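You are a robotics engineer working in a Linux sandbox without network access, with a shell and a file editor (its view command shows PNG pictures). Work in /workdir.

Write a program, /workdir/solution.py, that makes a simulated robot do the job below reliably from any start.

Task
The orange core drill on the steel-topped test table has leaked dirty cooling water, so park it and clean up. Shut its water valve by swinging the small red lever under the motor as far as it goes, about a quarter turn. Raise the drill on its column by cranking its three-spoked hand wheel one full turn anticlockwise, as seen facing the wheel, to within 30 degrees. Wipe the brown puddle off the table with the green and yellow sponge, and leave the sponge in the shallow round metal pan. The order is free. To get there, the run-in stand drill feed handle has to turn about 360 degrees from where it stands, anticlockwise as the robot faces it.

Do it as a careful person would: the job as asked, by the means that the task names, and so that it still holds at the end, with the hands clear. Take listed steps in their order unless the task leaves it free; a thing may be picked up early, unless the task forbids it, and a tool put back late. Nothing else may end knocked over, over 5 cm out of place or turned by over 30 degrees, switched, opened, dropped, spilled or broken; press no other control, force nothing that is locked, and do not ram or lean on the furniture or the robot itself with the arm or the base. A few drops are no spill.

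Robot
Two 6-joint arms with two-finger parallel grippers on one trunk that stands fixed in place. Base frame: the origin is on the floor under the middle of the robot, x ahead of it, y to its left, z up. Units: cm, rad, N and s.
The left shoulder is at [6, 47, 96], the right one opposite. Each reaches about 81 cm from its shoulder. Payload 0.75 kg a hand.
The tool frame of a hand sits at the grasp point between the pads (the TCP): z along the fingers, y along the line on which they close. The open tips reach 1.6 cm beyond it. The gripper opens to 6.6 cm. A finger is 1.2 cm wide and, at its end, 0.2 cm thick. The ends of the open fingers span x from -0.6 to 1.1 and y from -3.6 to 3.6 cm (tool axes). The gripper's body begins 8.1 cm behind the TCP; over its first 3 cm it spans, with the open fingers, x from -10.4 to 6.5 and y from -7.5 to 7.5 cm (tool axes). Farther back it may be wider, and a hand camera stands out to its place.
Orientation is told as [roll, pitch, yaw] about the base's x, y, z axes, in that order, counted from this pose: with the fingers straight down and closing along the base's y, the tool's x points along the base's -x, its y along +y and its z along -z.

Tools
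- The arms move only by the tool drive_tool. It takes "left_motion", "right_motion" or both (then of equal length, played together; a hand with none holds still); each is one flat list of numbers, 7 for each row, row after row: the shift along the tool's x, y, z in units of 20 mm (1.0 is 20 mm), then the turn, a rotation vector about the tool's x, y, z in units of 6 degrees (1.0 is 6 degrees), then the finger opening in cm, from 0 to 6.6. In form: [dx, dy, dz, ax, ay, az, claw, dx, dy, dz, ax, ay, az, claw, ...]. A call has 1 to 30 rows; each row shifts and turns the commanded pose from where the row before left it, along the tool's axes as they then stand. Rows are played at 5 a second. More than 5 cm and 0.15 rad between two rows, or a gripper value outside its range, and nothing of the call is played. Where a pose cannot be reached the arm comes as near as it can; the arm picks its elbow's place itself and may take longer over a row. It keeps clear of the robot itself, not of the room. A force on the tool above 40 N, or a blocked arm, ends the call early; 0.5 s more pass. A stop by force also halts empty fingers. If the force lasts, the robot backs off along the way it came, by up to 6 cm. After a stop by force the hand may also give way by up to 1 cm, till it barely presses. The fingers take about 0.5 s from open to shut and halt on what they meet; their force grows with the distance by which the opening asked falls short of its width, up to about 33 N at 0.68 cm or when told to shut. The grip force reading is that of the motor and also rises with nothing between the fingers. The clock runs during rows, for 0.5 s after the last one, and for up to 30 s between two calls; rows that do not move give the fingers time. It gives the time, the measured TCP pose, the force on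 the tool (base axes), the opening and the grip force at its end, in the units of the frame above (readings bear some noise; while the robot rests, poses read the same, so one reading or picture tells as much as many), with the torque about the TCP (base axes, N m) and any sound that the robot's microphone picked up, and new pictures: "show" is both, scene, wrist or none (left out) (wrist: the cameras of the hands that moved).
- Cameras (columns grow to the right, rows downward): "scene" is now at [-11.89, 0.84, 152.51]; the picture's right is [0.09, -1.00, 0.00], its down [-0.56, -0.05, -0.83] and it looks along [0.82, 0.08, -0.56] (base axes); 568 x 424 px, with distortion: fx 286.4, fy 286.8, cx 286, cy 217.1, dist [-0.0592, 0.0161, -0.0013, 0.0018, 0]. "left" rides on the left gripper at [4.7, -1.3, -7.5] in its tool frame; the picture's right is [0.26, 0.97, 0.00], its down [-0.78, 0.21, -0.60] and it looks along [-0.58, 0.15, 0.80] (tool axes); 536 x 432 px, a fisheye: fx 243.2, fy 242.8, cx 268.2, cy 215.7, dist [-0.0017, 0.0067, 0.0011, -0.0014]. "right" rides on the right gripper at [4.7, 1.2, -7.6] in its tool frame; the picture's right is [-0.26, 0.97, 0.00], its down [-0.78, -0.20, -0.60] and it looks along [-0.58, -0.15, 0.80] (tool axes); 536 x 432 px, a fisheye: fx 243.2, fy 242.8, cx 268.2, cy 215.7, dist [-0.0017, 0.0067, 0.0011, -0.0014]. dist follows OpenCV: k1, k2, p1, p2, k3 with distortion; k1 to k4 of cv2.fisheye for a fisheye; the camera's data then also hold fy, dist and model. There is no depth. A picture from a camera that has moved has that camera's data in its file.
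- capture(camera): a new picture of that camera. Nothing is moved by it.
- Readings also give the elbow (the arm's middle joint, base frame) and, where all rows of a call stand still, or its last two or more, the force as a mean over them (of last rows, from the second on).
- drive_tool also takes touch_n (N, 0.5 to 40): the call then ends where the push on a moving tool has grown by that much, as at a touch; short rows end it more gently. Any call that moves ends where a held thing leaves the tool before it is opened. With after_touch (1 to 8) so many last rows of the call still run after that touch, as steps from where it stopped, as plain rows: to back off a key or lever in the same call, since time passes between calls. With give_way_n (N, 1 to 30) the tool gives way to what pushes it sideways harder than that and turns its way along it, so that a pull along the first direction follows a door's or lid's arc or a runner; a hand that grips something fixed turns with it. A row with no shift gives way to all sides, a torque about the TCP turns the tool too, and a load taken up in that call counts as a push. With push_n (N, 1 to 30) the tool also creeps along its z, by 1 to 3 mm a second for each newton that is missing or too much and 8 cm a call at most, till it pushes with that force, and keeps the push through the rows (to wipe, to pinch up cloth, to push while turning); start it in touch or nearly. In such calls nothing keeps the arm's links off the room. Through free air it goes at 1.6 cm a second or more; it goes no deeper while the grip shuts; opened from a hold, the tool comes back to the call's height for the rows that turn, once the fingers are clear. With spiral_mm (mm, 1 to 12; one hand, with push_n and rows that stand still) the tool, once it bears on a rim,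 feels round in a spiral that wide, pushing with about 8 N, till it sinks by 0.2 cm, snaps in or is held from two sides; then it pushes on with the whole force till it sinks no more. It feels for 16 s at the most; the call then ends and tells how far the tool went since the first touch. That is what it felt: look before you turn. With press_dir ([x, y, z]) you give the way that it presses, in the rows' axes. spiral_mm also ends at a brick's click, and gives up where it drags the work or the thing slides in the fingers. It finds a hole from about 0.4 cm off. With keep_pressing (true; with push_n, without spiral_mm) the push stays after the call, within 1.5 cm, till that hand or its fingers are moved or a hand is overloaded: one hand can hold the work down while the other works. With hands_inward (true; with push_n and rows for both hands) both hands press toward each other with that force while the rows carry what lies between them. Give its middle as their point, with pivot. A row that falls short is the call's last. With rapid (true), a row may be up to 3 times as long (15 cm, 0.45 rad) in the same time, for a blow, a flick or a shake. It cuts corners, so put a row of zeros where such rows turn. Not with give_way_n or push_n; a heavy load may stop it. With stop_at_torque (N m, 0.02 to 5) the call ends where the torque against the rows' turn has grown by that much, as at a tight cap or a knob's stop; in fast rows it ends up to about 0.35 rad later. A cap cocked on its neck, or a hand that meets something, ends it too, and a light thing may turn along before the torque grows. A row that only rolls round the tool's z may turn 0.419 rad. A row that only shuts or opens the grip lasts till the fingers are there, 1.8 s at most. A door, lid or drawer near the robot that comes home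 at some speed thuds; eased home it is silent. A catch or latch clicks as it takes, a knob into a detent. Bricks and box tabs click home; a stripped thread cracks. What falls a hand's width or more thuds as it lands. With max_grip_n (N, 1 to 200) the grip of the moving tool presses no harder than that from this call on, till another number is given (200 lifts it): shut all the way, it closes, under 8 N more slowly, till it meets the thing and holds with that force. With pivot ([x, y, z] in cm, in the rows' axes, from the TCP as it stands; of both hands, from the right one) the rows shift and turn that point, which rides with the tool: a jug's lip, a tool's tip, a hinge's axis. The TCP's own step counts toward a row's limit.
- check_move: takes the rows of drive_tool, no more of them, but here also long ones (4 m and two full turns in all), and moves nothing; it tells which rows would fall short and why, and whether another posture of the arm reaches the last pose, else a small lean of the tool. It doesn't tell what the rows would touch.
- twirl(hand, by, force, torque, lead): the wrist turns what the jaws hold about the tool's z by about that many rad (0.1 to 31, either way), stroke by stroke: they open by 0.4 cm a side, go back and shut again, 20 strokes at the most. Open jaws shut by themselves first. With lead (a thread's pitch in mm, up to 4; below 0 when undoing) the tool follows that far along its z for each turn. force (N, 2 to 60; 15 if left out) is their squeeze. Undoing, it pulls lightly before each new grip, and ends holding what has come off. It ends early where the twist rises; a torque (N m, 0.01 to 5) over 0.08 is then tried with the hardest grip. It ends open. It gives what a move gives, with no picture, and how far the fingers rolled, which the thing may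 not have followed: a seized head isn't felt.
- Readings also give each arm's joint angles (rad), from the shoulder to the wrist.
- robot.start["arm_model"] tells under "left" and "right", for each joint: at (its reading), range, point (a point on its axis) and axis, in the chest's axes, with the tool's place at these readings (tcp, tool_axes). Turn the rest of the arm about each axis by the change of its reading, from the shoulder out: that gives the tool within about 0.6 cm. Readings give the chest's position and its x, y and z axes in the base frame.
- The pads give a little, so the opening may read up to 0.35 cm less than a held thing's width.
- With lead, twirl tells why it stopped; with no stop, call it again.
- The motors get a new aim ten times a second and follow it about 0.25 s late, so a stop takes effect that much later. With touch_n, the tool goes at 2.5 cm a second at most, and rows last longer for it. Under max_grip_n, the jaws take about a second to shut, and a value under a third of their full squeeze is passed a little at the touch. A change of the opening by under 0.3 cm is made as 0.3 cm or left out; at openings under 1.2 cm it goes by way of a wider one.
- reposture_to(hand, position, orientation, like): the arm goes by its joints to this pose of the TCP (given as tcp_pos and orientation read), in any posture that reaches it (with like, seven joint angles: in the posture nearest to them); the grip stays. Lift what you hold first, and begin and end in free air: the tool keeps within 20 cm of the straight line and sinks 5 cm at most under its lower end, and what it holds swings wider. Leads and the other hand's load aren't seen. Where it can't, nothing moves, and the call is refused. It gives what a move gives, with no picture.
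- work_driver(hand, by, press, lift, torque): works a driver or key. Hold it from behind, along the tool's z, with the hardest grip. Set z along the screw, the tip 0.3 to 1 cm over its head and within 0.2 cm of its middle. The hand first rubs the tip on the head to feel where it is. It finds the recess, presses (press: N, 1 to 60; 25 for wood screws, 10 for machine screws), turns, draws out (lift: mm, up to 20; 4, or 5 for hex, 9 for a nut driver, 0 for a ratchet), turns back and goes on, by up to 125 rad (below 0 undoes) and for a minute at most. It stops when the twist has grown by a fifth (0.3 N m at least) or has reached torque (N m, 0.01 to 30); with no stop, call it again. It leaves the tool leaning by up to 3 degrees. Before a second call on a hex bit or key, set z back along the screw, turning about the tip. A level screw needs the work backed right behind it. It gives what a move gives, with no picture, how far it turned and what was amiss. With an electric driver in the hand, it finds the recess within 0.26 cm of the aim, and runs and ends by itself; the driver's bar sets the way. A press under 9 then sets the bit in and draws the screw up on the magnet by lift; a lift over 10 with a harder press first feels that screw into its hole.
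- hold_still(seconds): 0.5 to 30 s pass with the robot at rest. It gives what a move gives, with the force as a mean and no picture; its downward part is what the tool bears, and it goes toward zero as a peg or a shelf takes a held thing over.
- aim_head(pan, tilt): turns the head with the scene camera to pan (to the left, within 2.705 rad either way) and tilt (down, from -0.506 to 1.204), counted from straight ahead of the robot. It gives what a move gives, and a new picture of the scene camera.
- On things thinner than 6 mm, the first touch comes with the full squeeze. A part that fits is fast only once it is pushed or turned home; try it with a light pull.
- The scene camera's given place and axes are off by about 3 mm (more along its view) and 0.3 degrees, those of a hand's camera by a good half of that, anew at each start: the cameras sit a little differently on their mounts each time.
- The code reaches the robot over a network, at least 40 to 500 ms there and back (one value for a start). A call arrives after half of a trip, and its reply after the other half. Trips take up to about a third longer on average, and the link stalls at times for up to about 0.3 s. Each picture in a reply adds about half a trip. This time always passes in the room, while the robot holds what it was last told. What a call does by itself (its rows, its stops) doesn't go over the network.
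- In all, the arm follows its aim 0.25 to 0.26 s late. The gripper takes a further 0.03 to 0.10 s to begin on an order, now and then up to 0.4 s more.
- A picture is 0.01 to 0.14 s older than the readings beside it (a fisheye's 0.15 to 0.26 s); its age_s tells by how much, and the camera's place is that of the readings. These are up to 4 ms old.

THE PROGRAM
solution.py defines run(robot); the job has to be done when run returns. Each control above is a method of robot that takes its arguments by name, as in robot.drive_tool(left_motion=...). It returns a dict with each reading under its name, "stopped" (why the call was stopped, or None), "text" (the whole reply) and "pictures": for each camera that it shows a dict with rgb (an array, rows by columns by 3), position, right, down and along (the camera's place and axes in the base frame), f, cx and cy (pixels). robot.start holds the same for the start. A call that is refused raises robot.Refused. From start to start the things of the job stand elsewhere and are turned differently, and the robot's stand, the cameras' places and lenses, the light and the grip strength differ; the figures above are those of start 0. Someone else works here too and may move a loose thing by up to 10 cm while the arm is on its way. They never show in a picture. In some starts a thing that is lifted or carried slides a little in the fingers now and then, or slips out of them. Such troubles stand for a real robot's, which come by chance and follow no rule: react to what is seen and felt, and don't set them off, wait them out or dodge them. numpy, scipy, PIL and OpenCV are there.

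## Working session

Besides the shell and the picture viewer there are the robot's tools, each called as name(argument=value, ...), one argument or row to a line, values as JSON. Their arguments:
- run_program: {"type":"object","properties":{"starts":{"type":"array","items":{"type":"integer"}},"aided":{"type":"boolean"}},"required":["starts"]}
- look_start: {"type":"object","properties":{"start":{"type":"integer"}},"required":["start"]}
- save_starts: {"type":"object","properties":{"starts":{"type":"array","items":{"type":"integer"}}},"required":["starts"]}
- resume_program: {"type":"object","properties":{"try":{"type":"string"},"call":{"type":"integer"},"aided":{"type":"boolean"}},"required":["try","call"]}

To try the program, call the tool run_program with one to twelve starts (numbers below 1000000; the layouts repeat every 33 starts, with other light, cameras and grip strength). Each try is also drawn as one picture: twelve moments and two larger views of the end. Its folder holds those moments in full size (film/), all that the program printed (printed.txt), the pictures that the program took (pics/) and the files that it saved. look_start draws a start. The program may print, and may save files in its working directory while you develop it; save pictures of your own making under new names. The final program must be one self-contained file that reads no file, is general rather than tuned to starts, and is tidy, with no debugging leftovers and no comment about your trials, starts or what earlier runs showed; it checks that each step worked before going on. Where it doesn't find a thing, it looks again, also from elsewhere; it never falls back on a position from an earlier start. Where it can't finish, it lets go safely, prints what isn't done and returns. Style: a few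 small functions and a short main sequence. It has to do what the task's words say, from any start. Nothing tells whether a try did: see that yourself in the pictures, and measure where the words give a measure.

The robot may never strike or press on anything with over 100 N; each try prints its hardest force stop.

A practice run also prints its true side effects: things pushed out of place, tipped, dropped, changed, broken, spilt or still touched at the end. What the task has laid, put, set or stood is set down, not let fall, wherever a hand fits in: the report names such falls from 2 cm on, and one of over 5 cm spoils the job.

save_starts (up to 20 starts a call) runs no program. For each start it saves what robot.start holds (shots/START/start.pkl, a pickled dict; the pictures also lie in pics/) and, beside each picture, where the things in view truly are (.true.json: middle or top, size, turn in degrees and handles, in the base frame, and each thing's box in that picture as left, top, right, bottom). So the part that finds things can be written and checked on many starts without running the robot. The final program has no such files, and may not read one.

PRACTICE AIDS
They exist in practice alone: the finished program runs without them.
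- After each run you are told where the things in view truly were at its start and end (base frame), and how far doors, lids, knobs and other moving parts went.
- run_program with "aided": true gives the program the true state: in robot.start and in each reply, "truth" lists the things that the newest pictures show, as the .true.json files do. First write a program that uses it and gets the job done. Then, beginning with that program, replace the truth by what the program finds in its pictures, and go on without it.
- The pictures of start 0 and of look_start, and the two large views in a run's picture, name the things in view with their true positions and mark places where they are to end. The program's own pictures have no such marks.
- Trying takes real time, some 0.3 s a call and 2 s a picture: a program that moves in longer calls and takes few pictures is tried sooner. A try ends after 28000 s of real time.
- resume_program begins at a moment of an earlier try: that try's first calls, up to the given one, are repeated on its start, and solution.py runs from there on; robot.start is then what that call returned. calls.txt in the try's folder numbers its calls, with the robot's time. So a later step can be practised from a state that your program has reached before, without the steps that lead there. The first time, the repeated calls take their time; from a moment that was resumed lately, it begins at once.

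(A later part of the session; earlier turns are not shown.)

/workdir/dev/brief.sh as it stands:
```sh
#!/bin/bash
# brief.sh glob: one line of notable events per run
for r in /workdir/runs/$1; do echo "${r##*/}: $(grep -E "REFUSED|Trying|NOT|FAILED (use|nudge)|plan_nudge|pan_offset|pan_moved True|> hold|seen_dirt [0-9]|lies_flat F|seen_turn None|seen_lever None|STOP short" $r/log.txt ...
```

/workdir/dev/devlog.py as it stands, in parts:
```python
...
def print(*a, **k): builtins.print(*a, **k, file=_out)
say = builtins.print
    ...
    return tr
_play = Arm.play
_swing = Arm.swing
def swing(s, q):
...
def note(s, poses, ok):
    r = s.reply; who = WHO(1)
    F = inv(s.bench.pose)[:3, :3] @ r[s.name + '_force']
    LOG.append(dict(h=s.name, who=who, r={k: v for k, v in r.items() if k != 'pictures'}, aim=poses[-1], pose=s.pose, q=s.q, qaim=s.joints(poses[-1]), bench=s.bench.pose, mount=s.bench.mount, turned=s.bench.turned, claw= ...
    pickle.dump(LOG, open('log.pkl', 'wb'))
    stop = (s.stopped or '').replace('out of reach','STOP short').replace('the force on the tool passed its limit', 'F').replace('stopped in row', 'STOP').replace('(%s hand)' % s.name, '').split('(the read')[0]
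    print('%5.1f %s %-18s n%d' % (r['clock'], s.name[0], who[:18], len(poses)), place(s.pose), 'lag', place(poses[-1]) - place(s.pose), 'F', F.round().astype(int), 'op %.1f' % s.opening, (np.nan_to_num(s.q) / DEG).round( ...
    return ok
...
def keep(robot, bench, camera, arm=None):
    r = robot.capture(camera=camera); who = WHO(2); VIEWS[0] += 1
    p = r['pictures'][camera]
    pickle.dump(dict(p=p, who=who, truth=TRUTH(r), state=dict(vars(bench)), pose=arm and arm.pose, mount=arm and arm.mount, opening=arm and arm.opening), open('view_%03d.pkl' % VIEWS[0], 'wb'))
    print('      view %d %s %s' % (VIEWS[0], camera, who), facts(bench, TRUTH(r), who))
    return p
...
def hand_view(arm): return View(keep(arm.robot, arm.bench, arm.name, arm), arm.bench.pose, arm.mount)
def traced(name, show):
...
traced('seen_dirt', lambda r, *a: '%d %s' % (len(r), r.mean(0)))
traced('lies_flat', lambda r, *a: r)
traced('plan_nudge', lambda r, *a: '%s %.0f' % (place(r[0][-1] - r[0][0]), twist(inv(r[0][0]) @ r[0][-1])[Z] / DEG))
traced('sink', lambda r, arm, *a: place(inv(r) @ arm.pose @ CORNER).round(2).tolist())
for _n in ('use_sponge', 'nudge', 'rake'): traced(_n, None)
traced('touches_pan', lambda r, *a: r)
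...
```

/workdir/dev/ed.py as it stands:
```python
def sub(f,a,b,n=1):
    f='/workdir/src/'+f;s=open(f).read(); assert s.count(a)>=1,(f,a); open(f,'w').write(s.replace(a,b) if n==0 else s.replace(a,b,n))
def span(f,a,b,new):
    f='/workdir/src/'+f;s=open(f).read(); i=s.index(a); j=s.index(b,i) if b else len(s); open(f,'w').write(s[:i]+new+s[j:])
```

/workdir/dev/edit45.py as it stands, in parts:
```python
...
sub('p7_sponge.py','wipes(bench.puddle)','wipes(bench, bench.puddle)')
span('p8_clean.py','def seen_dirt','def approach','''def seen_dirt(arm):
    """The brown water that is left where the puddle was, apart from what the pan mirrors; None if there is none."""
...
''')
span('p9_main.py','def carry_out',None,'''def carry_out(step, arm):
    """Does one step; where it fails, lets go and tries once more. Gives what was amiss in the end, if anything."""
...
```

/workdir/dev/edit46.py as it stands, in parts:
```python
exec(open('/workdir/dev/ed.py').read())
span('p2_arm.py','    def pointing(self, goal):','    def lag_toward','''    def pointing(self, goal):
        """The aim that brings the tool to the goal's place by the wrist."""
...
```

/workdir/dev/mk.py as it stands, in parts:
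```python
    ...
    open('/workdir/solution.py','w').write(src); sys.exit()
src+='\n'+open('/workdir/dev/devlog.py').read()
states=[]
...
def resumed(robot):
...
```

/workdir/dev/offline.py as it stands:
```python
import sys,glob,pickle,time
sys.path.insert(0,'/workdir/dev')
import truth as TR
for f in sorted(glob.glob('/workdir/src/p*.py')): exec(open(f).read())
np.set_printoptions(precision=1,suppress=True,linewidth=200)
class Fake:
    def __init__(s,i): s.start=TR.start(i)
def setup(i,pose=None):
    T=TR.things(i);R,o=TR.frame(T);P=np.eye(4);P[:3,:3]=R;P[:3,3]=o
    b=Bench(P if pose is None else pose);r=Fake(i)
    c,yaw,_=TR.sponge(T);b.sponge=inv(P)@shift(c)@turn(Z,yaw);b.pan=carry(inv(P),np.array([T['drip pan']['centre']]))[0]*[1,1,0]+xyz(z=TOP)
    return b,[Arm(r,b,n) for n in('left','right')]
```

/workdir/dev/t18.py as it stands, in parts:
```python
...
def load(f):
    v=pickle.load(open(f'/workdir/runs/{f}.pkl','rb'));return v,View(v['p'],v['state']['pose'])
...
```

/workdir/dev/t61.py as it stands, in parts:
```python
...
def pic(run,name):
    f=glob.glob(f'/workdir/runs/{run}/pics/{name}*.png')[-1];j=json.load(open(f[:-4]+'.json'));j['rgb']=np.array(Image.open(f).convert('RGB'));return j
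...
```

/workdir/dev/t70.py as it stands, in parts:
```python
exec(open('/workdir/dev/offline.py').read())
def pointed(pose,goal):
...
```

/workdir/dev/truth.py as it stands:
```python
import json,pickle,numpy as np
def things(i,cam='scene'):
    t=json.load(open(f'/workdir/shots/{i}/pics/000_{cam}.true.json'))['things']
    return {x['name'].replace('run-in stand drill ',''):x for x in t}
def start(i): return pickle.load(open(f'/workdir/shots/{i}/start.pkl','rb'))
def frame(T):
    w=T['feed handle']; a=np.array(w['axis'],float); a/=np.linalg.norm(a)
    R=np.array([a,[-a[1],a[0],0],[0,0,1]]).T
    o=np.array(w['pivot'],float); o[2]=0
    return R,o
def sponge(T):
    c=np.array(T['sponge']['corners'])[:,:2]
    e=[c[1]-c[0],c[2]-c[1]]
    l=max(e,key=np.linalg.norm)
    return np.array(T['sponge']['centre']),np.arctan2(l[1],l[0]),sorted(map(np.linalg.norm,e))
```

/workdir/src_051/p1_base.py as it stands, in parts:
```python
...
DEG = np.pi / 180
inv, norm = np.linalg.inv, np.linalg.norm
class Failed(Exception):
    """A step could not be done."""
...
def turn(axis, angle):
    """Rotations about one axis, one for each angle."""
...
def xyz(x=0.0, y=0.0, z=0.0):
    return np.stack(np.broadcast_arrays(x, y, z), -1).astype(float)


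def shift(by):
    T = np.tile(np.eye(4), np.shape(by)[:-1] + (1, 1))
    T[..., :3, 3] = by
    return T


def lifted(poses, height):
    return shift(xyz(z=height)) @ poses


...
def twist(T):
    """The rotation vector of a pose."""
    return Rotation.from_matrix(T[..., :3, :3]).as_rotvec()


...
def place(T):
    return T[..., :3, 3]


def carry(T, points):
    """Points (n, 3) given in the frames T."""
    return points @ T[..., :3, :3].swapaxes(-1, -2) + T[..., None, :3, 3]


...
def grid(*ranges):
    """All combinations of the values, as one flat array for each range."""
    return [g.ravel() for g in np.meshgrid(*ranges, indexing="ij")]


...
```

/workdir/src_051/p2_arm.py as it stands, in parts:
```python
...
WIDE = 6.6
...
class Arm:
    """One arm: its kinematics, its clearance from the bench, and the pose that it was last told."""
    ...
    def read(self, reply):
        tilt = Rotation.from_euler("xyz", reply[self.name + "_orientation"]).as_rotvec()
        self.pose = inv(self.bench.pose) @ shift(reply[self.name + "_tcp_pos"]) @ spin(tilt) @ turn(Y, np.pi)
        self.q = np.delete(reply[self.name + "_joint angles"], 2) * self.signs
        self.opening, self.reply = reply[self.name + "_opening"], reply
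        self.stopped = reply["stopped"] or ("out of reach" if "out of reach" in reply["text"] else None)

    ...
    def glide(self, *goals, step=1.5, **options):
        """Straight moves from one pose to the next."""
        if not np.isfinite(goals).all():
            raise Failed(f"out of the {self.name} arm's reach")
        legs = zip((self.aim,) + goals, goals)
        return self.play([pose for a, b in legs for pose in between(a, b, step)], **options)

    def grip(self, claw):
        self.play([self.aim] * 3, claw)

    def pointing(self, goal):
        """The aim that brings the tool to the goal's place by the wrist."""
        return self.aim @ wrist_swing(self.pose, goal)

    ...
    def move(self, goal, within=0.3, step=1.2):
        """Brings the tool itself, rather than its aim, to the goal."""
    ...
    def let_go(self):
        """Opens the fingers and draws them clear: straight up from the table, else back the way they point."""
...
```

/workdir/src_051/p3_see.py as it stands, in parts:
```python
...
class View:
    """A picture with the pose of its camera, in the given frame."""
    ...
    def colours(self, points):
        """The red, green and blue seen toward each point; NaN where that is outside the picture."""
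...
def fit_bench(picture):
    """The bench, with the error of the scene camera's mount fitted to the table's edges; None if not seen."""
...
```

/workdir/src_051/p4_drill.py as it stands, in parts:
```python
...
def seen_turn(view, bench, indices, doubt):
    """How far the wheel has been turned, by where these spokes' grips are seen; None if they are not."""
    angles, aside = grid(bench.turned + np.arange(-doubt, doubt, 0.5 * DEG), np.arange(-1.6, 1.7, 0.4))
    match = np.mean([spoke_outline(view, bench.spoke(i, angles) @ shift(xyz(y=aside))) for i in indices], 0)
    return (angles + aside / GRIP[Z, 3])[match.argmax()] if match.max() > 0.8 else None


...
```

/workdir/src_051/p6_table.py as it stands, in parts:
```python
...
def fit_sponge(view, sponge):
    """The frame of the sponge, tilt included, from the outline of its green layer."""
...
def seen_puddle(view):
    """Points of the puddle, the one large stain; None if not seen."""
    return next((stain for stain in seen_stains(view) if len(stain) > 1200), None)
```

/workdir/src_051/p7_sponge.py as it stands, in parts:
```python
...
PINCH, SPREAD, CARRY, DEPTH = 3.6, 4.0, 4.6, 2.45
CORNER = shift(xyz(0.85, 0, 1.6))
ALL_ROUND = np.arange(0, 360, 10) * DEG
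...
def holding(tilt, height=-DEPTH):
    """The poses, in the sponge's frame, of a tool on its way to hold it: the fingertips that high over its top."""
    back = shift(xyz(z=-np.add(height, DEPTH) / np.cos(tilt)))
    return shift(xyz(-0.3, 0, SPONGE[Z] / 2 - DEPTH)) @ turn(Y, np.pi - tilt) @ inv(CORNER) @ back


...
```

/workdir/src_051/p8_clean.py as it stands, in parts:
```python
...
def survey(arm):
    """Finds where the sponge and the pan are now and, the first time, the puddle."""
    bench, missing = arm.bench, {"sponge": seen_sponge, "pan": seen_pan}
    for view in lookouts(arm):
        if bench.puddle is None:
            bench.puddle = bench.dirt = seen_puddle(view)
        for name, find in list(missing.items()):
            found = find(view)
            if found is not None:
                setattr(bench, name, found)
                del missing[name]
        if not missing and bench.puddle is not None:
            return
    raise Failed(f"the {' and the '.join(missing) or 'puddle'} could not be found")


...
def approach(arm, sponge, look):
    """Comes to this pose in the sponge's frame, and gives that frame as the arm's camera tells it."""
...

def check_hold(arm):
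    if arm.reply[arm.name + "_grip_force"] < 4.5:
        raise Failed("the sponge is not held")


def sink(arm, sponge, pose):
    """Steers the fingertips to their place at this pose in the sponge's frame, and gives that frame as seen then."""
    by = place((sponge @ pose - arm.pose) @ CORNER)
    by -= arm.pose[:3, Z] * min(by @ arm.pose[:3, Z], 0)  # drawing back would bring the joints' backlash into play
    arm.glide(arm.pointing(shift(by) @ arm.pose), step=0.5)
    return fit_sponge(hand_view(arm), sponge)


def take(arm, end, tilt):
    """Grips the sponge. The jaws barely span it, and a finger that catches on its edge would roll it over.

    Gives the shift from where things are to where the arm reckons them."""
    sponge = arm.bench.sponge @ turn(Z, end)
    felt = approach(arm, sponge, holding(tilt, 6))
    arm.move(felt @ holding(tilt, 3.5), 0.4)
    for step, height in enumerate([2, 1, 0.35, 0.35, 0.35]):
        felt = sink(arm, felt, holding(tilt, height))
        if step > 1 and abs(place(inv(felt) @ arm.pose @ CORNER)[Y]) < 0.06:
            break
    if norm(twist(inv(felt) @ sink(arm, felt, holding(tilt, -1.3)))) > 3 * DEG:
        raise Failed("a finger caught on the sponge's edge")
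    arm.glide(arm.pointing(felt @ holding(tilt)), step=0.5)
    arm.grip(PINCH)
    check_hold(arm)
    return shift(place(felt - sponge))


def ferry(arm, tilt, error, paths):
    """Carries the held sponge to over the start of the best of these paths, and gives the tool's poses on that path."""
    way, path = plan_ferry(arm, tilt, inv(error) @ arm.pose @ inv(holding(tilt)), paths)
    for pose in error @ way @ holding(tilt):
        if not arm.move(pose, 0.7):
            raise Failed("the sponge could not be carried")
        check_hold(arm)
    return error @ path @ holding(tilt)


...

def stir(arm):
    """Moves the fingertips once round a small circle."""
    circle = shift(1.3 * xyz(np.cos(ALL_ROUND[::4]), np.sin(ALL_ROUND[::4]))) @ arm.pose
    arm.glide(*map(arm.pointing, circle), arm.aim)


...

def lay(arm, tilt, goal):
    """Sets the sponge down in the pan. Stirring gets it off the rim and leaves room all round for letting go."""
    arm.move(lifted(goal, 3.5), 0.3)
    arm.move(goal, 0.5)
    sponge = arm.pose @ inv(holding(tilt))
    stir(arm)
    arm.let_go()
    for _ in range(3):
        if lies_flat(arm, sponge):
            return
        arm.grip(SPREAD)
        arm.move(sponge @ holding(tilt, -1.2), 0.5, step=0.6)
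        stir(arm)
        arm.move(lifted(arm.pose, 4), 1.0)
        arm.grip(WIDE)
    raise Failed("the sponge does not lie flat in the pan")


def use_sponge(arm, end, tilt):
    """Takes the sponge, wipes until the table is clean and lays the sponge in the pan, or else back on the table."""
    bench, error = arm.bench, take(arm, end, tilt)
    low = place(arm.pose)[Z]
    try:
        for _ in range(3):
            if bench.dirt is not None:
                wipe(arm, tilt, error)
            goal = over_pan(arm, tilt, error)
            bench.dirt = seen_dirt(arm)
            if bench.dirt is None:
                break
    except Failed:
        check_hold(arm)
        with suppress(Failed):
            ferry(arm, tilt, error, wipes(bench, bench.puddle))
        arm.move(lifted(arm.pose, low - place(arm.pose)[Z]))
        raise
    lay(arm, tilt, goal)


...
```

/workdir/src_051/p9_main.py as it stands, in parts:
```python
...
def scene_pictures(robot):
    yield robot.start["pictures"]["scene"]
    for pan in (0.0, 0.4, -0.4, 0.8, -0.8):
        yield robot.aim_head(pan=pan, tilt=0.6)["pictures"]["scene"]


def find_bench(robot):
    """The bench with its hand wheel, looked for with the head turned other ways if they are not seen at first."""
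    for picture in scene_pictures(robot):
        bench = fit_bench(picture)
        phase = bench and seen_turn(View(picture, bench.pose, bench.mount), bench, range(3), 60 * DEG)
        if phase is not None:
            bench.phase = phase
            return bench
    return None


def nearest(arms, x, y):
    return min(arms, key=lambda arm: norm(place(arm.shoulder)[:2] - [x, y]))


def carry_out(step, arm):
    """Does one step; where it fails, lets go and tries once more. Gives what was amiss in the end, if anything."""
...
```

```bash
cd /workdir; dev/brief.sh '051*'; sed -n '/> hold/,$p' runs/051_start449/log.txt | grep -vE "sink|fit_sp|take<|move<take" | sed -E 's/ lag .* op/ op/; s/ \[[-0-9 ]+\] *$//; s/(scene_view|hand_view)<//' | cut -c1-100 | sed -n '1,200p' | awk '/wipe<use|wipe<wipe|ferry<wip/ && !/view/{next} {print}' | tail -75
```

```text
051_start429: hold 0.43;pan [ 0.2 -0.2 -0. ];
051_start431: hold -0.72;nudge;short(nudge);hold -0.72;nudge;hold 0.52;pan [ 0. 0. -0.];
051_start435: REFUSED;REFUSED;hold 0.37;pan [ 0.2 -0.5 -0. ];
051_start440: hold 0.48;pan [ 0. 0.2 -0. ];lies_flat False;
051_start441: hold 0.53; FAILED use_sponge a finger caught on the sponge's edge;hold 0.37;pan [ 0. -1.2 -0. ];pan [ 0. 0. -0.];
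051_start442: hold 0.54;pan [ 0.2 -0.5 0. ];
051_start447: hold -0.30;nudge;hold 0.67;pan [-0.5 -1.5 -0. ];pan [-0.2 0.2 -0. ];
051_start449: hold -0.30;nudge;hold 0.26;nudge;hold 0.34; FAILED use_sponge a finger caught on the sponge's edge;hold 0.39;hold 0.23;pan [ 0.2 0. -0. ];lies_flat False;
051_start457: hold 0.32;nudge;hold 0.68;pan None;lies_flat False;
051_start468: REFUSED;hold 0.38;pan [ 0. -0.5 -0. ];
   > seen_pan [-22.8  52.9  72. ]
      view 21 left lookouts<survey<clean_up<carry_out 
   > seen_sponge [-30.8  63.   73.6] -90
   > hold 0.39 end 0 tilt 35
   > touches_pan True
210.6 l travel<rake<clean_ n1 [-38.1  65.4 106.4] op 6.6
211.9 l travel<rake<clean_ n1 [-29.3  58.9  95.5] op 6.6
213.3 l travel<rake<clean_ n1 [-24.   54.1  82.5] op 6.6
215.6 l grip<rake<clean_up n3 [-23.8  54.   82.4] op 2.1 [-10  38  85 -35  48  82]  STOP 2 : the hel
216.5 l move<rake          n1 [-23.6  53.6  82.7] op 2.1
218.2 l move<rake          n5 [-23.1  53.9  79. ] op 2.1
219.4 l move<rake          n2 [-23.5  53.8  77.7] op 2.0
221.3 l move<rake          n6 [-26.   56.4  77.3] op 2.0 [ -7  40  93 -43  41  95]  STOP 4 : the hel
222.6 l move<rake          n3 [-27.1  58.4  78. ] op 2.0
224.6 l move<rake          n6 [-31.1  63.5  76.8] op 2.0
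226.3 l move<rake          n5 [-30.9  63.7  81.8] op 1.9
227.8 l grip<let_go<clean_ n3 [-30.9  63.9  81.9] op 6.5
229.4 l travel<go_home<loo n1 [-36.8  65.2  98.5] op 6.5
231.0 l travel<go_home<loo n1 [-50.1  71.5 114.9] op 6.5
      view 22 scene lookouts<survey<clean_up<carry_out 
   > seen_sponge [-28.4  61.4  73.6] -80
   > seen_pan [-27.6  60.7  72. ]
   > hold 0.23 end 0 tilt 35
233.5 l travel<approach<ta n1 [-36.9  67.5 100.4] op 6.5
235.2 l travel<approach<ta n1 [-29.7  67.6  82.8] op 6.5
   > seen_sponge [-28.8  61.3  73.8] -77
      view 28 scene pan_moved<wipe<use_sponge 
   > seen_pan [-27.3  60.7  72. ]
   > pan_moved False
279.2 l move<ferry<over_pa n7 [-16.8  36.1  79.1] op 3.7
280.4 l move<ferry<over_pa n2 [-16.4  36.1  80.4] op 3.7
282.5 l move<ferry<over_pa n7 [-19.3  42.4  80.6] op 3.7
284.7 l move<ferry<over_pa n7 [-22.5  48.7  80.4] op 3.7
286.9 l move<ferry<over_pa n7 [-25.5  55.2  80.3] op 3.7
288.8 l move<ferry<over_pa n6 [-28.5  61.4  80.4] op 3.7
      view 29 scene pan_moved<over_pan<use_sponge 
   > seen_pan [-27.   60.7  72. ]
   > pan_moved False
      view 30 left over_pan<use_sponge<clean_up<carry_out 
   > pan_offset [ 0.2  0.  -0. ]
      view 31 scene seen_dirt<use_sponge<clean_up 
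   > seen_dirt None
291.4 l move<lay<use_spong n2 [-27.9  61.5  80. ] op 3.7
292.5 l move<lay<use_spong n2 [-28.2  61.5  79.2] op 3.7
293.8 l move<lay<use_spong n3 [-28.1  61.4  75.8] op 3.7
296.9 l stir<lay<use_spong n12 [-27.8  61.1  75.2] op 3.7
298.3 l let_go<lay<use_spo n3 [-28.   61.2  75.5] op 3.7
299.8 l grip<let_go<lay<us n3 [-28.1  61.2  75.5] op 6.6
302.6 l let_go<lay<use_spo n10 [-28.   61.3  80.1] op 6.6
      view 32 left lies_flat<lay<use_sponge 
   > lies_flat False
304.7 l grip<lay<use_spong n3 [-28.1  61.3  80.1] op 4.0
306.8 l move<lay<use_spong n7 [-28.4  61.9  77.8] op 4.0
307.9 l move<lay<use_spong n2 [-28.9  62.2  77.1] op 4.0
311.0 l stir<lay<use_spong n12 [-29.   61.8  76.5] op 4.0
312.9 l move<lay<use_spong n5 [-29.1  62.2  80.4] op 4.0
314.4 l grip<lay<use_spong n3 [-29.1  62.1  80.5] op 6.6
      view 33 left lies_flat<lay<use_sponge 
   > lies_flat True
316.0 l grip<let_go<clean_ n3 [-29.1  62.1  80.5] op 6.6
317.5 l travel<go_home<loo n1 [-32.4  60.4  91.9] op 6.6
319.0 l travel<go_home<loo n1 [-39.4  64.5 103.7] op 6.6
320.5 l travel<go_home<loo n1 [-50.   71.4 114.9] op 6.6
      view 34 scene lookouts<survey<clean_up<carry_out 
   > seen_sponge [-27.5  59.9  73.6] -59
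   > seen_pan [-27.3  60.4  72. ]
      view 35 scene seen_dirt<clean_up<carry_out 
   > seen_dirt None
      view 36 scene raise_drill<carry_out 
   > seen_turn 358.1
Done: raise the drill.
Done: shut the water valve.
Done: take the hand clear of the drill.
Done: wipe up and leave the sponge in the pan.
Done: take the hand clear of the table.
```

```bash
cd /workdir; sed -n '/> hold 0.34/,/> hold 0.39/p' runs/051_start449/log.txt | sed -E 's/ \[[-0-9 ]+\] *(STOP|$)/ \1/; s/(scene_view|hand_view)<//' | cut -c1-125; python3 - <<'E'
import pickle,numpy as np,cv2
from PIL import Image
ims=[]
for k in(14,17,18,19,20,21):
    p=pickle.load(open(f'/workdir/runs/051_start449/view_{k:03d}.pkl','rb'))['p'];im=p['rgb']
    if p['model']!='fisheye': im=im[180:340,110:310]
    im=cv2.resize(im,(400,320),interpolation=cv2.INTER_CUBIC).copy();cv2.putText(im,str(k),(2,314),0,0.5,(255,0,0),1);ims.append(im)
Image.fromarray(np.vstack([np.hstack(ims[:3]),np.hstack(ims[3:])])).save('/workdir/pics/m.png')
E
```

```text
   > hold 0.34 end 180 tilt 35
187.1 l travel<approach<ta n1 [-34.7  69.7 106.2] lag [ 0.4 -0.   0.5] F [-13   2  -4] op 6.6 
188.6 l travel<approach<ta n1 [-23.   64.3  95.1] lag [ 0.5 -0.2  0.7] F [-14   3   0] op 6.6 
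190.1 l travel<approach<ta n1 [-17.   55.2  82.1] lag [ 0.6 -0.4  0.9] F [-14   6   4] op 6.6 
      view 15 left approach<take<use_sponge<clean_up 
   > seen_sponge [-10.6  55.2  73.4] 0
   > fit_sponge [-0.4  0.   0.6] [-0.3 -0.4 -0.3]
191.6 l move<take<use_spon n2 [-15.7  55.3  80.9] lag [ 0.6 -0.1  0.9] F [-13   3   4] op 6.6 
193.1 l sink<take          n4 [-14.7  55.2  79.3] lag [ 0.6 -0.1  0.9] F [-16   4   4] op 6.6 
      view 16 left sink<take<use_sponge 
   > fit_sponge [-0.   0.1 -0. ] [-0.2 -0.4 -0.1]
   > sink [-3.36, -0.2, 3.62]
194.8 l sink<take          n3 [-13.9  55.3  78.4] lag [ 0.6 -0.   0.8] F [-16   6   5] op 6.6 
      view 17 left sink<take<use_sponge 
   > fit_sponge [-0. -0. -0.] [0.2 0.4 0.1]
   > sink [-2.64, 0.02, 2.71]
196.2 l sink<take          n2 [-13.6  55.3  77.6] lag [ 0.6 -0.1  0.9] F [-17   5   4] op 6.6 
      view 18 left sink<take<use_sponge 
   > fit_sponge [-0.   0.  -0.1] [0.1 0.3 0. ]
   > sink [-2.23, -0.01, 1.95]
198.1 l sink<take          n4 [-12.4  55.2  76.1] lag [0.5 0.  0.8] F [-19   6   6] op 6.6 
      view 19 left sink<take<use_sponge 
   > fit_sponge [ 0.5 -0.1  0.2] [-5.4  0.2 -3.2]
   > sink [-1.5, -0.09, 0.24]
   FAILED use_sponge a finger caught on the sponge's edge
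199.6 l let_go<clean_up<ca n2 [-12.7  55.4  75.7] lag [ 0.7 -0.   2.3] F [15 -6 -6] op 6.6 
200.9 l grip<let_go<clean_ n3 [-12.7  55.4  75.7] lag [ 0.7 -0.   2.3] F [13 -5 -6] op 6.6 
203.7 l let_go<clean_up<ca n10 [-13.   55.6  79.4] lag [ 0.9 -0.2  3.3] F [18 -5 -9] op 6.6 
205.2 l travel<go_home<loo n1 [-19.8  63.9  92.2] lag [0.  0.1 2.5] F [19 -4 -2] op 6.6 
206.6 l travel<go_home<loo n1 [-32.6  69.4 105.8] lag [-0.5  0.1  1.5] F [16 -2  4] op 6.6 
208.0 l travel<go_home<loo n1 [-49.9  71.4 115.3] lag [-0.6  0.   0.5] F [11 -1  6] op 6.6 
      view 20 scene lookouts<survey<clean_up<carry_out 
   > seen_sponge None
   > seen_pan [-22.8  52.9  72. ]
      view 21 left lookouts<survey<clean_up<carry_out 
   > seen_sponge [-30.8  63.   73.6] -90
   > hold 0.39 end 0 tilt 35
```

View /workdir/pics/m.png

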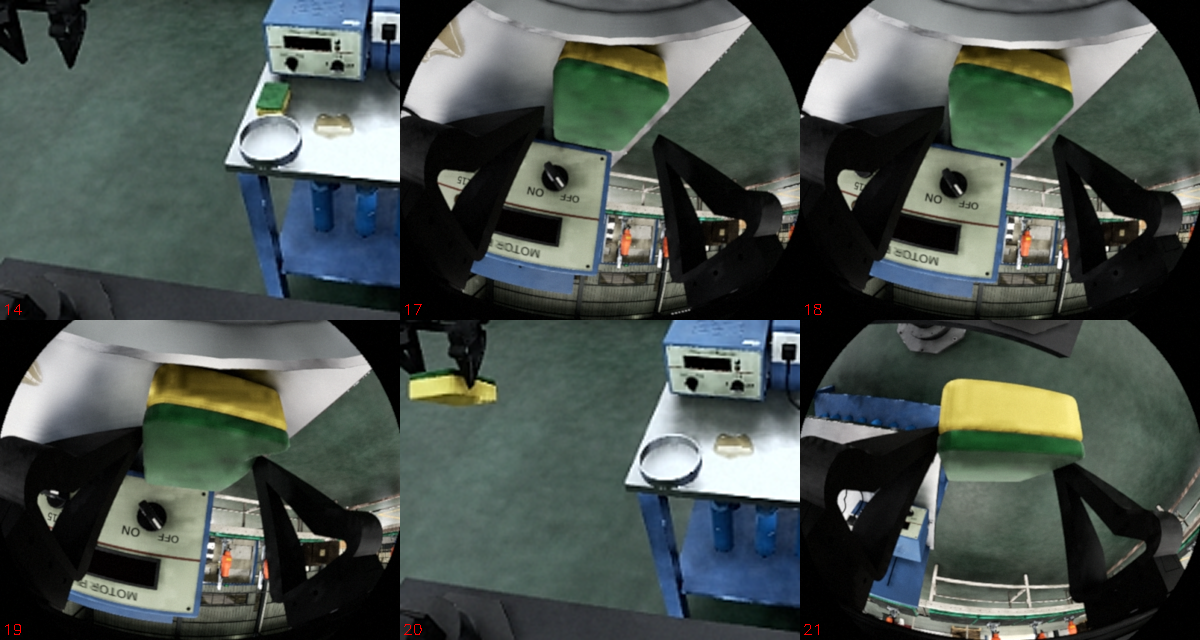

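```bash
cd /workdir; cat > dev/t72.py <<'E'
import glob,re,numpy as np
num=lambda s:[float(x) for x in re.findall(r'-?\d+\.?\d*(?:e-?\d+)?',s)]
rows=[]
for f in sorted(glob.glob('/workdir/runs/0[3-5]*/log.txt')):
    run=f.split('/')[3]
    if run<'037': continue
    L=open(f).read().split('\n');S=[];hold=None;hand='?'
    for k,l in enumerate(L):
        if '> hold' in l: hold=num(l)
        if 'sink<take' in l and 'view' in l: hand=l.split()[2][0]
        if l.startswith('   > sink'):
            s=num(l);fit=num(L[k-1].split('fit_sponge')[-1]);S.append((s,fit))
            if s[2]<0.9 and len(S)>1 and S[-2][0][2]>1.2:
                rows.append((run,hand,hold[2],S[-2][0][1],S[-2][0][2],s[1],s[2],*fit[3:],'caught' in L[k+1]))
c=[r for r in rows if r[-1]];print(len(rows),len(c))
for r in c: print(r[0].replace('start',''),*r[1:-1])
ok=np.array([r[2:-1] for r in rows if not r[-1]]);np.set_printoptions(precision=2,suppress=True)
print('ok: tilt y0 z0 y1 z1 rx ry rz\n',ok.mean(0),'\n',ok.std(0));print(np.sort(ok[:,5]))
E
python3 dev/t72.py
```

```text
85 13
037_203 l 35.0 0.05 1.78 0.05 0.31 -6.0 -0.3 -1.3
038_13 l 20.0 -0.04 2.0 0.16 0.38 3.0 0.5 0.9
039_13 l 20.0 0.02 1.92 0.1 0.32 3.2 0.9 1.9
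040_10 l 35.0 -0.12 1.88 0.04 0.27 -8.1 0.9 -3.8
040_10 l 35.0 -0.02 1.95 0.06 0.19 -8.7 0.5 -3.0
040_13 l 20.0 0.03 2.06 0.11 0.4 3.1 0.7 1.6
041_105 r 20.0 -0.05 2.18 -0.11 0.32 -5.0 0.6 -2.0
041_72 r 20.0 -0.06 1.94 -0.06 0.31 -6.7 0.7 -2.4
045_309 l 25.0 -0.1 1.95 -0.0 0.29 -8.4 0.1 -3.3
049_401 l 30.0 0.02 1.96 0.09 0.36 5.1 1.3 2.3
049_403 l 30.0 -0.02 1.9 -0.0 0.31 -7.5 -0.4 -1.9
051_441 l 25.0 0.02 2.02 -0.03 0.37 -0.0 0.1 -4.1
051_449 l 35.0 -0.01 1.95 -0.09 0.24 -5.4 0.2 -3.2
ok: tilt y0 z0 y1 z1 rx ry rz
 [27.5  -0.01  1.93  0.02  0.37  0.04 -0.18 -0.19] 
 [6.51 0.05 0.1  0.06 0.08 0.39 0.37 0.76]
[-1.  -0.9 -0.8 -0.7 -0.6 -0.4 -0.4 -0.4 -0.4 -0.3 -0.3 -0.2 -0.2 -0.2
 -0.2 -0.1 -0.1 -0.1 -0.1 -0.1 -0.1 -0.1 -0.1 -0.1 -0.1 -0.1 -0.1 -0.
  0.   0.   0.   0.  -0.  -0.   0.   0.   0.   0.   0.   0.   0.1  0.1
  0.1  0.1  0.1  0.1  0.1  0.1  0.1  0.1  0.2  0.2  0.3  0.3  0.3  0.3
  0.3  0.3  0.3  0.3  0.3  0.4  0.4  0.5  0.5  0.6  0.6  0.6  0.6  0.7
  0.7  1.5]
```

```bash
cd /workdir; cat > dev/t73.py <<'E'
exec(open('/workdir/dev/offline.py').read())
import re
from PIL import Image
np.set_printoptions(precision=2)
def score(d):
    v=View(d['p'],d['state']['pose'],d['mount']);r,g,b=v.colours(carry(d['pose'],xyz(*grid([0,0.5],[-2.8,2.8],[0.8,1.2]))))
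    return ((g-b)/(g+10)).reshape(2,2,2).mean((0,2))
neg,pos,ims=[],[],[]
for f in sorted(glob.glob('/workdir/runs/0[3-5]*/log.txt')):
    run=f.split('/')[3]
    if run<'037': continue
    L=open(f).read().split('\n')
    for k,l in enumerate(L):
        m=re.match(r' +view (\d+) \w+ hand_view<(\w+)',l)
        if not m: continue
        load=lambda:pickle.load(open(f[:-7]+'view_%03d.pkl'%int(m[1]),'rb'))
        if m[2]=='lies_flat':
            d=load();neg.append((score(d).min().round(2),run,int(m[1])))
            if 'False' in ''.join(L[k+1:k+4]) and run>'049':
                im=cv2.resize(d['p']['rgb'],(268,216)).copy();cv2.putText(im,run[4:],(2,210),0,0.45,(255,0,0),1);ims.append(im);print(run,L[k+1][:70])
        if m[2]=='sink' and k+2<len(L) and '> sink' in L[k+2] and float(L[k+2].split(',')[-1].strip(' ]'))<0.9: pos.append((score(load()).min().round(2),run,int(m[1])))
print(len(neg),sorted(neg)[-6:]);print(len(pos),sorted(pos)[:6],np.median([p[0] for p in pos]))
print(score(pickle.load(open('/workdir/runs/051_start449/view_021.pkl','rb'))))
Image.fromarray(np.hstack(ims)).save('/workdir/pics/m.png')
E
python3 dev/t73.py | sed 's/np.float[0-9]*//g'
```

```text
049_start400    > fit_sponge [ 0.3 -0.9  0.9] [-30.    3.1  -1.5]
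049_start406    > fit_sponge [-0.  -0.8  1.4] [-25.2  11.2  -6.1]
051_start440    > fit_sponge [-0.7 -0.5  1.4] [-24.    2.3  17. ]
051_start449    > fit_sponge [ 0.5 -1.   0.8] [-31.5  -0.8   2.8]
051_start457    > fit_sponge [0.2 0.7 1.5] [23.   1.4 -0.5]
57 [((0.15), '051_start435', 21), ((0.16), '040_start14', 22), ((0.21), '040_start0', 22), ((0.28), '041_start72', 26), ((0.28), '049_start405', 25), ((0.29), '041_start171', 19)]
85 [((0.17), '037_start203', 17), ((0.17), '039_start1', 17), ((0.18), '041_start94', 18), ((0.19), '037_start229', 19), ((0.19), '038_start1', 14), ((0.19), '040_start10', 14)] 0.25
[0.44 0.17]
```

View /workdir/pics/m.png

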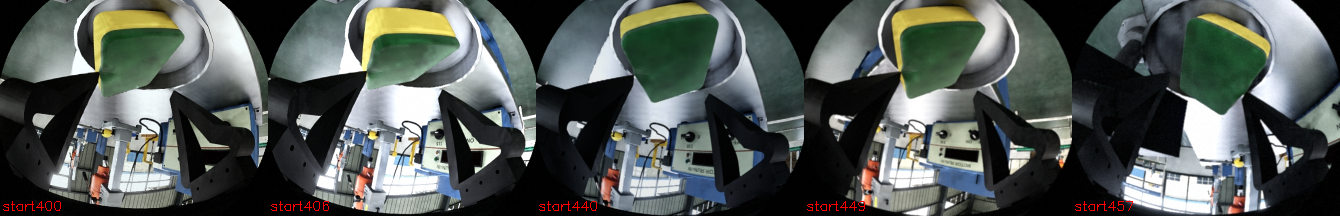

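```bash
cd /workdir; cat > dev/t74.py <<'E'
exec(open('/workdir/dev/offline.py').read())
import re
np.set_printoptions(precision=2)
num=lambda s:[float(x) for x in re.findall(r'-?\d+\.?\d*(?:e-?\d+)?',s)]
G={}
for f in sorted(glob.glob('/workdir/runs/0[45]*/log.txt')):
    run=f.split('/')[3]
    if not(run>'049' or run[:3]=='041'): continue
    L=open(f).read().split('\n');E=pickle.load(open(f[:-7]+'log.pkl','rb'))
    for e in E:
        if e['who'].startswith('grip') and e['claw'] in(3.6,4.0): G.setdefault((e['claw'],e['who'].split('<')[1]),[]).append(e['r'][e['h']+'_grip_force'])
    ks=[k for k,l in enumerate(L) if 'hand_view<lies_flat' in l]
    if not ks: continue
    ap=[num(L[k+2].split('fit_sponge')[-1]) for k,l in enumerate(L) if 'hand_view<approach<take' in l and 'fit_sponge' in L[k+2]][-1]
    i=[k for k,e in enumerate(E) if e['who'].startswith('grip<let_go<lay')][0];a,b,c=E[i-1]['pose'],E[i]['pose'],E[i+1]['pose']
    print(run[2:].replace('start',''),'take roll',ap[3],'lay',np.array(num(L[ks[0]+1].split('fit_sponge')[-1]))[[1,2,3,4]] if '> fit' in L[ks[0]+1] else None,'drift %.2f %.2f'%(place(inv(a)@b)[Y],place(inv(b)@c)[Y]),'droll %.1f'%(twist(inv(b)@c)[X]/DEG))
for k,v in G.items(): print(k,len(v),min(v),np.median(v),max(v))
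E
python3 dev/t74.py
```

```text
1_105 take roll -4.2 lay [-0.4 -0.1 -2.7  3.7] drift 0.01 0.04 droll 0.0
1_138 take roll -3.4 lay [-0.5 -0.3 -3.9  4. ] drift 0.02 0.01 droll -0.1
1_171 take roll -4.6 lay [-0.8  0.1 -5.4  1.5] drift -0.04 -0.06 droll 0.2
1_51 take roll -0.9 lay [ 0.3 -0.3  0.8 -0.8] drift 0.03 0.08 droll -0.1
1_53 take roll 0.5 lay [ 0.1 -0.2  1.6 -0.6] drift -0.05 0.13 droll -0.1
1_72 take roll -3.3 lay [-0.3  0.2 -4.8 -0.8] drift 0.02 -0.01 droll -0.2
1_86 take roll 0.1 lay [ 0.3 -0.2  1.6 -1. ] drift 0.01 0.05 droll -0.3
1_94 take roll -1.3 lay [ 0.1 -0.1 -1.1 -1.2] drift -0.06 0.18 droll 0.0
9_270 take roll -3.3 lay [-0.2 -0.4 -3.5  2.6] drift -0.00 -0.06 droll 0.1
9_309 take roll 1.4 lay [-0.3 -0.5 -1.3 -0.9] drift -0.17 -0.01 droll 0.2
9_400 take roll 2.4 lay [ -0.9   0.9 -30.    3.1] drift 0.09 0.02 droll -0.1
9_401 take roll 4.6 lay [ 0.1  0.1 -2.4  0.9] drift 0.01 0.13 droll -0.3
9_403 take roll 2.3 lay [ 0.2 -0.3  1.6  3.9] drift -0.01 0.06 droll -0.1
9_404 take roll -1.5 lay [ 0.2 -0.3 -0.  -1.4] drift 0.05 0.10 droll -0.1
9_405 take roll 2.0 lay [0.1 0.  2.4 1.8] drift 0.11 -0.04 droll -0.1
9_406 take roll 2.8 lay [ -0.8   1.4 -25.2  11.2] drift -0.02 0.15 droll -0.0
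1_429 take roll 0.5 lay [-0.4 -0.2  0.5  1.3] drift 0.04 0.03 droll 0.2
1_431 take roll 0.6 lay [-0.1 -0.1  2.5  0.1] drift -0.03 -0.18 droll 0.2
1_435 take roll -3.2 lay [-0.3 -0.3 -4.2  3.2] drift 0.00 0.05 droll -0.0
1_440 take roll 2.3 lay [ -0.5   1.4 -24.    2.3] drift -0.04 -0.04 droll 0.2
1_441 take roll 1.4 lay [-0.1 -0.5 -2.3 -0.7] drift -0.08 -0.11 droll 0.2
1_442 take roll 0.3 lay [-1.4 -0.1  0.3  2.8] drift 0.01 0.08 droll -0.1
1_447 take roll -0.2 lay [-0.5 -1.  -3.3  2.1] drift -0.03 -0.22 droll 0.4
1_449 take roll 3.0 lay [ -1.    0.8 -31.5  -0.8] drift -0.15 0.18 droll -0.4
1_457 take roll -1.8 lay [ 0.7  1.5 23.   1.4] drift -0.07 -0.15 droll 0.5
1_468 take roll -4.2 lay [-0.4 -0.2 -4.   3. ] drift -0.05 0.06 droll -0.1
(3.6, 'take') 26 6.7 7.95 9.2
(4.0, 'nudge') 16 0.0 0.05 0.2
(4.0, 'lay') 5 0.0 0.0 0.1
```

```bash
cd /workdir; cat > dev/edit47.py <<'E'
exec(open('/workdir/dev/ed.py').read())
sub('p2_arm.py','''        self.opening, self.reply = reply[self.name + "_opening"], reply
''','''        self.opening, self.squeeze = reply[self.name + "_opening"], reply[self.name + "_grip_force"]
''')
span('p8_clean.py','def stir','def use_sponge','''def lay(arm, tilt, goal):
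    """Sets the sponge down in the pan. Stirring gets it off the rim and leaves room all round for letting go."""
    arm.move(lifted(goal, 3.5), 0.3)
    arm.move(goal, 0.5)
    sponge = arm.pose @ inv(holding(tilt))
    stir(arm)
    release(arm, tilt, sponge)


''')
span('p8_clean.py','def check_hold','def ferry','''def check_hold(arm):
    if arm.squeeze < 4.5:
        raise Failed("the sponge is not held")


def stir(arm):
    """Moves the fingertips once round a small circle."""
    circle = shift(1.3 * xyz(np.cos(ALL_ROUND[::4]), np.sin(ALL_ROUND[::4]))) @ arm.pose
    arm.glide(*map(arm.pointing, circle), arm.aim)


def lies_flat(arm, sponge, within):
    """Whether the sponge is seen in this frame, neither lifted nor tilted by more than that."""
    with suppress(Failed):
        off = inv(sponge) @ fit_sponge(hand_view(arm), sponge)
        return norm(twist(off)[:2]) < within and place(off)[Z] < 1.5
    return False


def release(arm, tilt, sponge):
    """Lets go of the sponge. If it stays wedged between the fingers or clings to one, it is put down again."""
    low = arm.pose
    arm.let_go()
    for _ in range(4):
        if lies_flat(arm, sponge, 9 * DEG):
            return
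        arm.grip(SPREAD)
        if arm.squeeze > 2:
            arm.move(low, 0.4, step=0.6)
            arm.let_go()
        else:
            arm.move(sponge @ holding(tilt, -1.2), 0.5, step=0.6)
            stir(arm)
            arm.move(lifted(arm.pose, 4), 1.0)
            arm.grip(WIDE)
    raise Failed("the sponge does not lie flat")


def sink(arm, goal):
    """Steers the corners of the fingertips to their place at this pose."""
    by = place((goal - arm.pose) @ CORNER)
    by -= arm.pose[:3, Z] * min(by @ arm.pose[:3, Z], 0)  # drawing back would bring the joints' backlash into play
    arm.glide(arm.pointing(shift(by) @ arm.pose), step=0.5)


def take(arm, end, tilt):
    """Grips the sponge. The jaws barely span it, and a finger that catches on its edge would roll it over.

    Gives the shift from where things are to where the arm reckons them."""
    sponge = arm.bench.sponge @ turn(Z, end)
    felt = approach(arm, sponge, holding(tilt, 6))
    arm.move(felt @ holding(tilt, 3.5), 0.4)
    for step, height in enumerate([2, 1, 0.35, 0.35, 0.35]):
        sink(arm, felt @ holding(tilt, height))
        felt = fit_sponge(hand_view(arm), felt)
        if step > 1 and abs(place(inv(felt) @ arm.pose @ CORNER)[Y]) < 0.06:
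            break
    sink(arm, felt @ holding(tilt, -1.3))
    if not lies_flat(arm, felt, 2.5 * DEG):
        release(arm, tilt, felt)
        raise Failed("a finger caught on the sponge's edge")
    arm.glide(arm.pointing(felt @ holding(tilt)), step=0.5)
    arm.grip(PINCH)
    check_hold(arm)
    return shift(place(felt - sponge))


''')
sub('p8_clean.py','''        arm.move(lifted(arm.pose, low - place(arm.pose)[Z]))
        raise
''','''        arm.move(lifted(arm.pose, low - place(arm.pose)[Z]))
        release(arm, tilt, arm.pose @ inv(holding(tilt)))
        raise
''')
E
python3 dev/edit47.py; grep -n "\.reply" src/*.py dev/devlog.py | cut -c1-120
python3 - <<'E'
s=open('/workdir/dev/devlog.py').read()
s=s.replace("_play = Arm.play\n","_read = Arm.read\ndef read(s, r):\n    s.reply = r; _read(s, r)\nArm.read = read\n_play = Arm.play\n")
s=s.replace("traced('sink', lambda r, arm, *a: place(inv(r) @ arm.pose @ CORNER).round(2).tolist())\n","")
s=s.replace("traced('lies_flat', lambda r, *a: r)","traced('lies_flat', lambda r, a, s, w: '%s (%.0f)' % (r, w / DEG))")
s=s.replace("'op %.1f' % s.opening","'op %.1f/%.0f' % (s.opening, s.squeeze)")
open('/workdir/dev/devlog.py','w').write(s)
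E
awk '$2>195 && $2<204' runs/051_start449/calls.txt
```

```text
dev/devlog.py:37:    r = s.reply; who = WHO(1)
112 196.2 s drive_tool
113 196.5 s capture
114 198.1 s drive_tool
115 198.4 s capture
116 199.6 s drive_tool
117 200.9 s drive_tool
118 203.7 s drive_tool
```

```bash
cd /workdir; cat > dev/e26.py <<'E'
def run(robot):
    bench, arms = resumed(robot); arm = arms[0]; tilt = 35 * DEG
    felt = arm.pose @ inv(holding(tilt, -1.3))
    if not lies_flat(arm, felt, 2.5 * DEG):
        release(arm, tilt, felt)
    say(carry_out(clean_up, arm))
E
python3 dev/mk.py e26.py 051_start449 114
```

```text
(no output)
```

resume_program(
  try="051_start449",
  call=114,
  aided=true,
)

```text
start 449: the program ran to its end; ended at 321 s after 87 calls; force stops 2, the hardest at 40 N; side effects: none; picture: runs/052_start449/film.png
truly, at the start (base frame, cm): run-in stand drill water valve middle [78.3, -32.5, 92.1], turned to 80.0 degrees (shut 0.0, open 80.0); run-in stand drill feed handle middle [71.2, -24.2, 108.5], turned to 0.1 degrees (shut 0.0, open 360.0); sponge middle [73.8, 27.7, 73.6]; drip pan middle [56.5, 28.0, 73.5], turned -90.0 degrees
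truly, at the end (base frame, cm): run-in stand drill water valve middle [78.3, -30.9, 103.0], turned to 0.0 degrees (shut 0.0, open 80.0); run-in stand drill feed handle middle [71.2, -24.2, 117.2], turned to -357.6 degrees (shut 0.0, open 360.0); sponge middle [57.3, 28.4, 73.9]; drip pan middle [56.8, 28.1, 73.5], turned -90.0 degrees
truly, parts that move: run-in stand drill water valve turns from 0 (shut) to 80 (open) degrees: 80 at the start, -0 to 80 on the way, 0 at the end; run-in stand drill feed handle turns from 0 (shut) to 360 (open) degrees: 0.1 at the start, -358.5 to 1.3 on the way, -357.6 at the end; run-in stand drill carriage slides from 0 (shut) to 260 (open) mm: -0 at the start, -0.3 to 87.6 on the way, 87.4 at the end; run-in stand drill switch turns from -25 (shut) to 25 (open) degrees: -25 at the start, -25 to -25 on the way, -25 at the end; run-in stand drill carriage lock turns from 0 (shut) to 180 (open) degrees: 0 at the start, 0 to 0 on the way, -0 at the end; run-in stand drill spindle turns from 0 (shut) to 360 (open) degrees: 0 at the start, 0 to 0 on the way, 0 at the end; run-in stand volts dial turns from 0 (shut) to 180 (open) degrees: 0 at the start, 0 to 0 on the way, 0 at the end; run-in stand power switch turns from 0 (shut) to 90 (open) degrees: 0 at the start, 0 to 0 on the way, 0 at the end
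None
```

```bash
cd /workdir; sed -E 's/ lag .* op/ op/; s/ \[[-0-9 ]+\] / /; s/(scene_view|hand_view)<//; s/ pan \[.*//' runs/052_start449/log.txt | cut -c1-110 | head -34; dev/brief.sh '052*'
```

```text
      view 1 left lies_flat sp [-10.6  55.   73.8] -4
   > fit_sponge [ 0.4 -0.   0. ] [-5.3  0.5 -3.2]
   > lies_flat False (2)
199.6 l let_go<release     n2 [-12.7  55.4  75.7] op 6.6/0 sp [-10.7  55.1  73.9] -4
200.9 l grip<let_go<releas n3 [-12.7  55.4  75.7] op 6.6/0 sp [-10.7  55.1  74. ] -4
203.7 l let_go<release     n10 [-13.   55.5  79.4] op 6.6/0 sp [-11.1  55.2  77. ] 1
      view 2 left lies_flat<release sp [-11.1  55.2  77. ] 1
   FAILED fit_sponge the sponge does not lie as expected
   > lies_flat False (9)
205.7 l grip<release       n3 [-13.   55.6  79.3] op 3.9/5 sp [-11.2  55.4  76.6] -1
207.5 l move<release       n5 [-11.9  55.2  77.4] op 3.9/5 sp [-10.   55.   74.8] 0
208.8 l move<release       n3 [-12.   55.1  76.5] op 3.9/4 sp [-10.   54.9  74.1] -1
209.9 l move<release       n2 [-12.4  55.2  76.1] op 3.9/6 sp [-10.3  54.9  74. ] -1
211.8 l let_go<release     n6 [-12.5  55.1  76.5] op 3.9/5 sp [-10.5  54.9  74.1] -1
213.3 l grip<let_go<releas n3 [-12.4  55.2  76.5] op 6.6/0 sp [-10.6  54.8  73.7] -3
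216.1 l let_go<release     n10 [-12.5  55.1  81.1] op 6.6/0 sp [-10.6  54.7  73.6] -4
      view 3 left lies_flat<release sp [-10.6  54.7  73.6] -4
   > fit_sponge [ 0.4 -0.3 -0. ] [ 0.   0.3 -3.9]
   > lies_flat True (9)
217.9 l travel<go_home<loo n1 [-19.6  63.7  93.3] op 6.6/0 sp [-10.6  54.7  73.6] -4
219.4 l travel<go_home<loo n1 [-32.6  69.3 106.2] op 6.6/0 sp [-10.6  54.7  73.6] -4
220.8 l travel<go_home<loo n1 [-49.9  71.5 115.3] op 6.6/0 sp [-10.6  54.7  73.6] -4
      view 4 scene lookouts<survey<clean_up<carry_out sp [-10.6  54.7  73.6] -4
   > seen_sponge [-9.6 54.5 73.6] -4
   > seen_pan [-22.5  52.9  72. ]
   > hold 0.32 end 180 tilt 35
   > plan_nudge [0. 0. 0.] 0
223.6 l travel<approach<nu n1 [-33.2  72.4 106.3] op 6.6/0 sp [-10.6  54.7  73.6] -4
225.1 l travel<approach<nu n1 [-19.6  66.9  95.2] op 6.6/0 sp [-10.6  54.7  73.6] -4
226.6 l travel<approach<nu n1 [-14.   54.5  80.2] op 6.6/0 sp [-10.6  54.7  73.6] -4
      view 5 left approach<nudge<clean_up<carry_out sp [-10.6  54.7  73.6] -4
   > seen_sponge [-11.   55.   73.3] -4
   > fit_sponge [-0.3 -0.1  0.3] [ 0.1  0.2 -0.1]
228.5 l grip<nudge<clean_u n3 [-13.9  54.3  80.2] op 4.0/0 sp [-10.6  54.7  73.6] -4
052_start449: lies_flat False (2);lies_flat False (9);hold 0.32;nudge;hold 0.33;pan [0.2 0.5 0. ];
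```

```bash
cd /workdir; python3 - <<'E'
exec(open('/workdir/dev/t61.py').read().split("if __name__")[0])
import re
for r in sorted(glob.glob('/workdir/runs/051_*')):
    run=r.split('/')[-1];p=pic(run,'000_scene');b=fit_bench(p);s=seen_puddle(View(p,b.pose,b.mount))
    print(len(s),re.findall(r'seen_puddle (\w+)',open(r+'/log.txt').read()),end=' | ')
E
python3 - <<'E'
exec(open('/workdir/dev/ed.py').read())
span('p9_main.py','def find_bench','def nearest','''def find_bench(robot):
    """The bench with its hand wheel, looked for with the head turned other ways if they are not seen at first."""
    for picture in scene_pictures(robot):
        bench = fit_bench(picture)
        view = bench and View(picture, bench.pose, bench.mount)
        phase = bench and seen_turn(view, bench, range(3), 60 * DEG)
        if phase is not None:
            bench.phase = phase
            bench.puddle = bench.dirt = seen_puddle(view)
            return bench
    return None


''')
sub('p8_clean.py','are now and, the first time, the puddle.','are now, and the puddle if that has not been seen yet.')
E
python3 dev/mk.py -; rm -rf src_053; cp -r src src_053; sed -i 's/lies_flat F|/lies_flat False .9|/' dev/brief.sh; awk 'length>120{print FILENAME": "FNR}' src/*.py
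```

```text
2838 ['2824'] | 2649 ['2597'] | 2890 ['2872'] | 2247 ['2242'] | 2614 ['2627'] | 2680 ['2657'] | 2739 ['2759'] | 2692 ['2649'] | 2598 ['2594'] | 2668 ['2657'] | 
```

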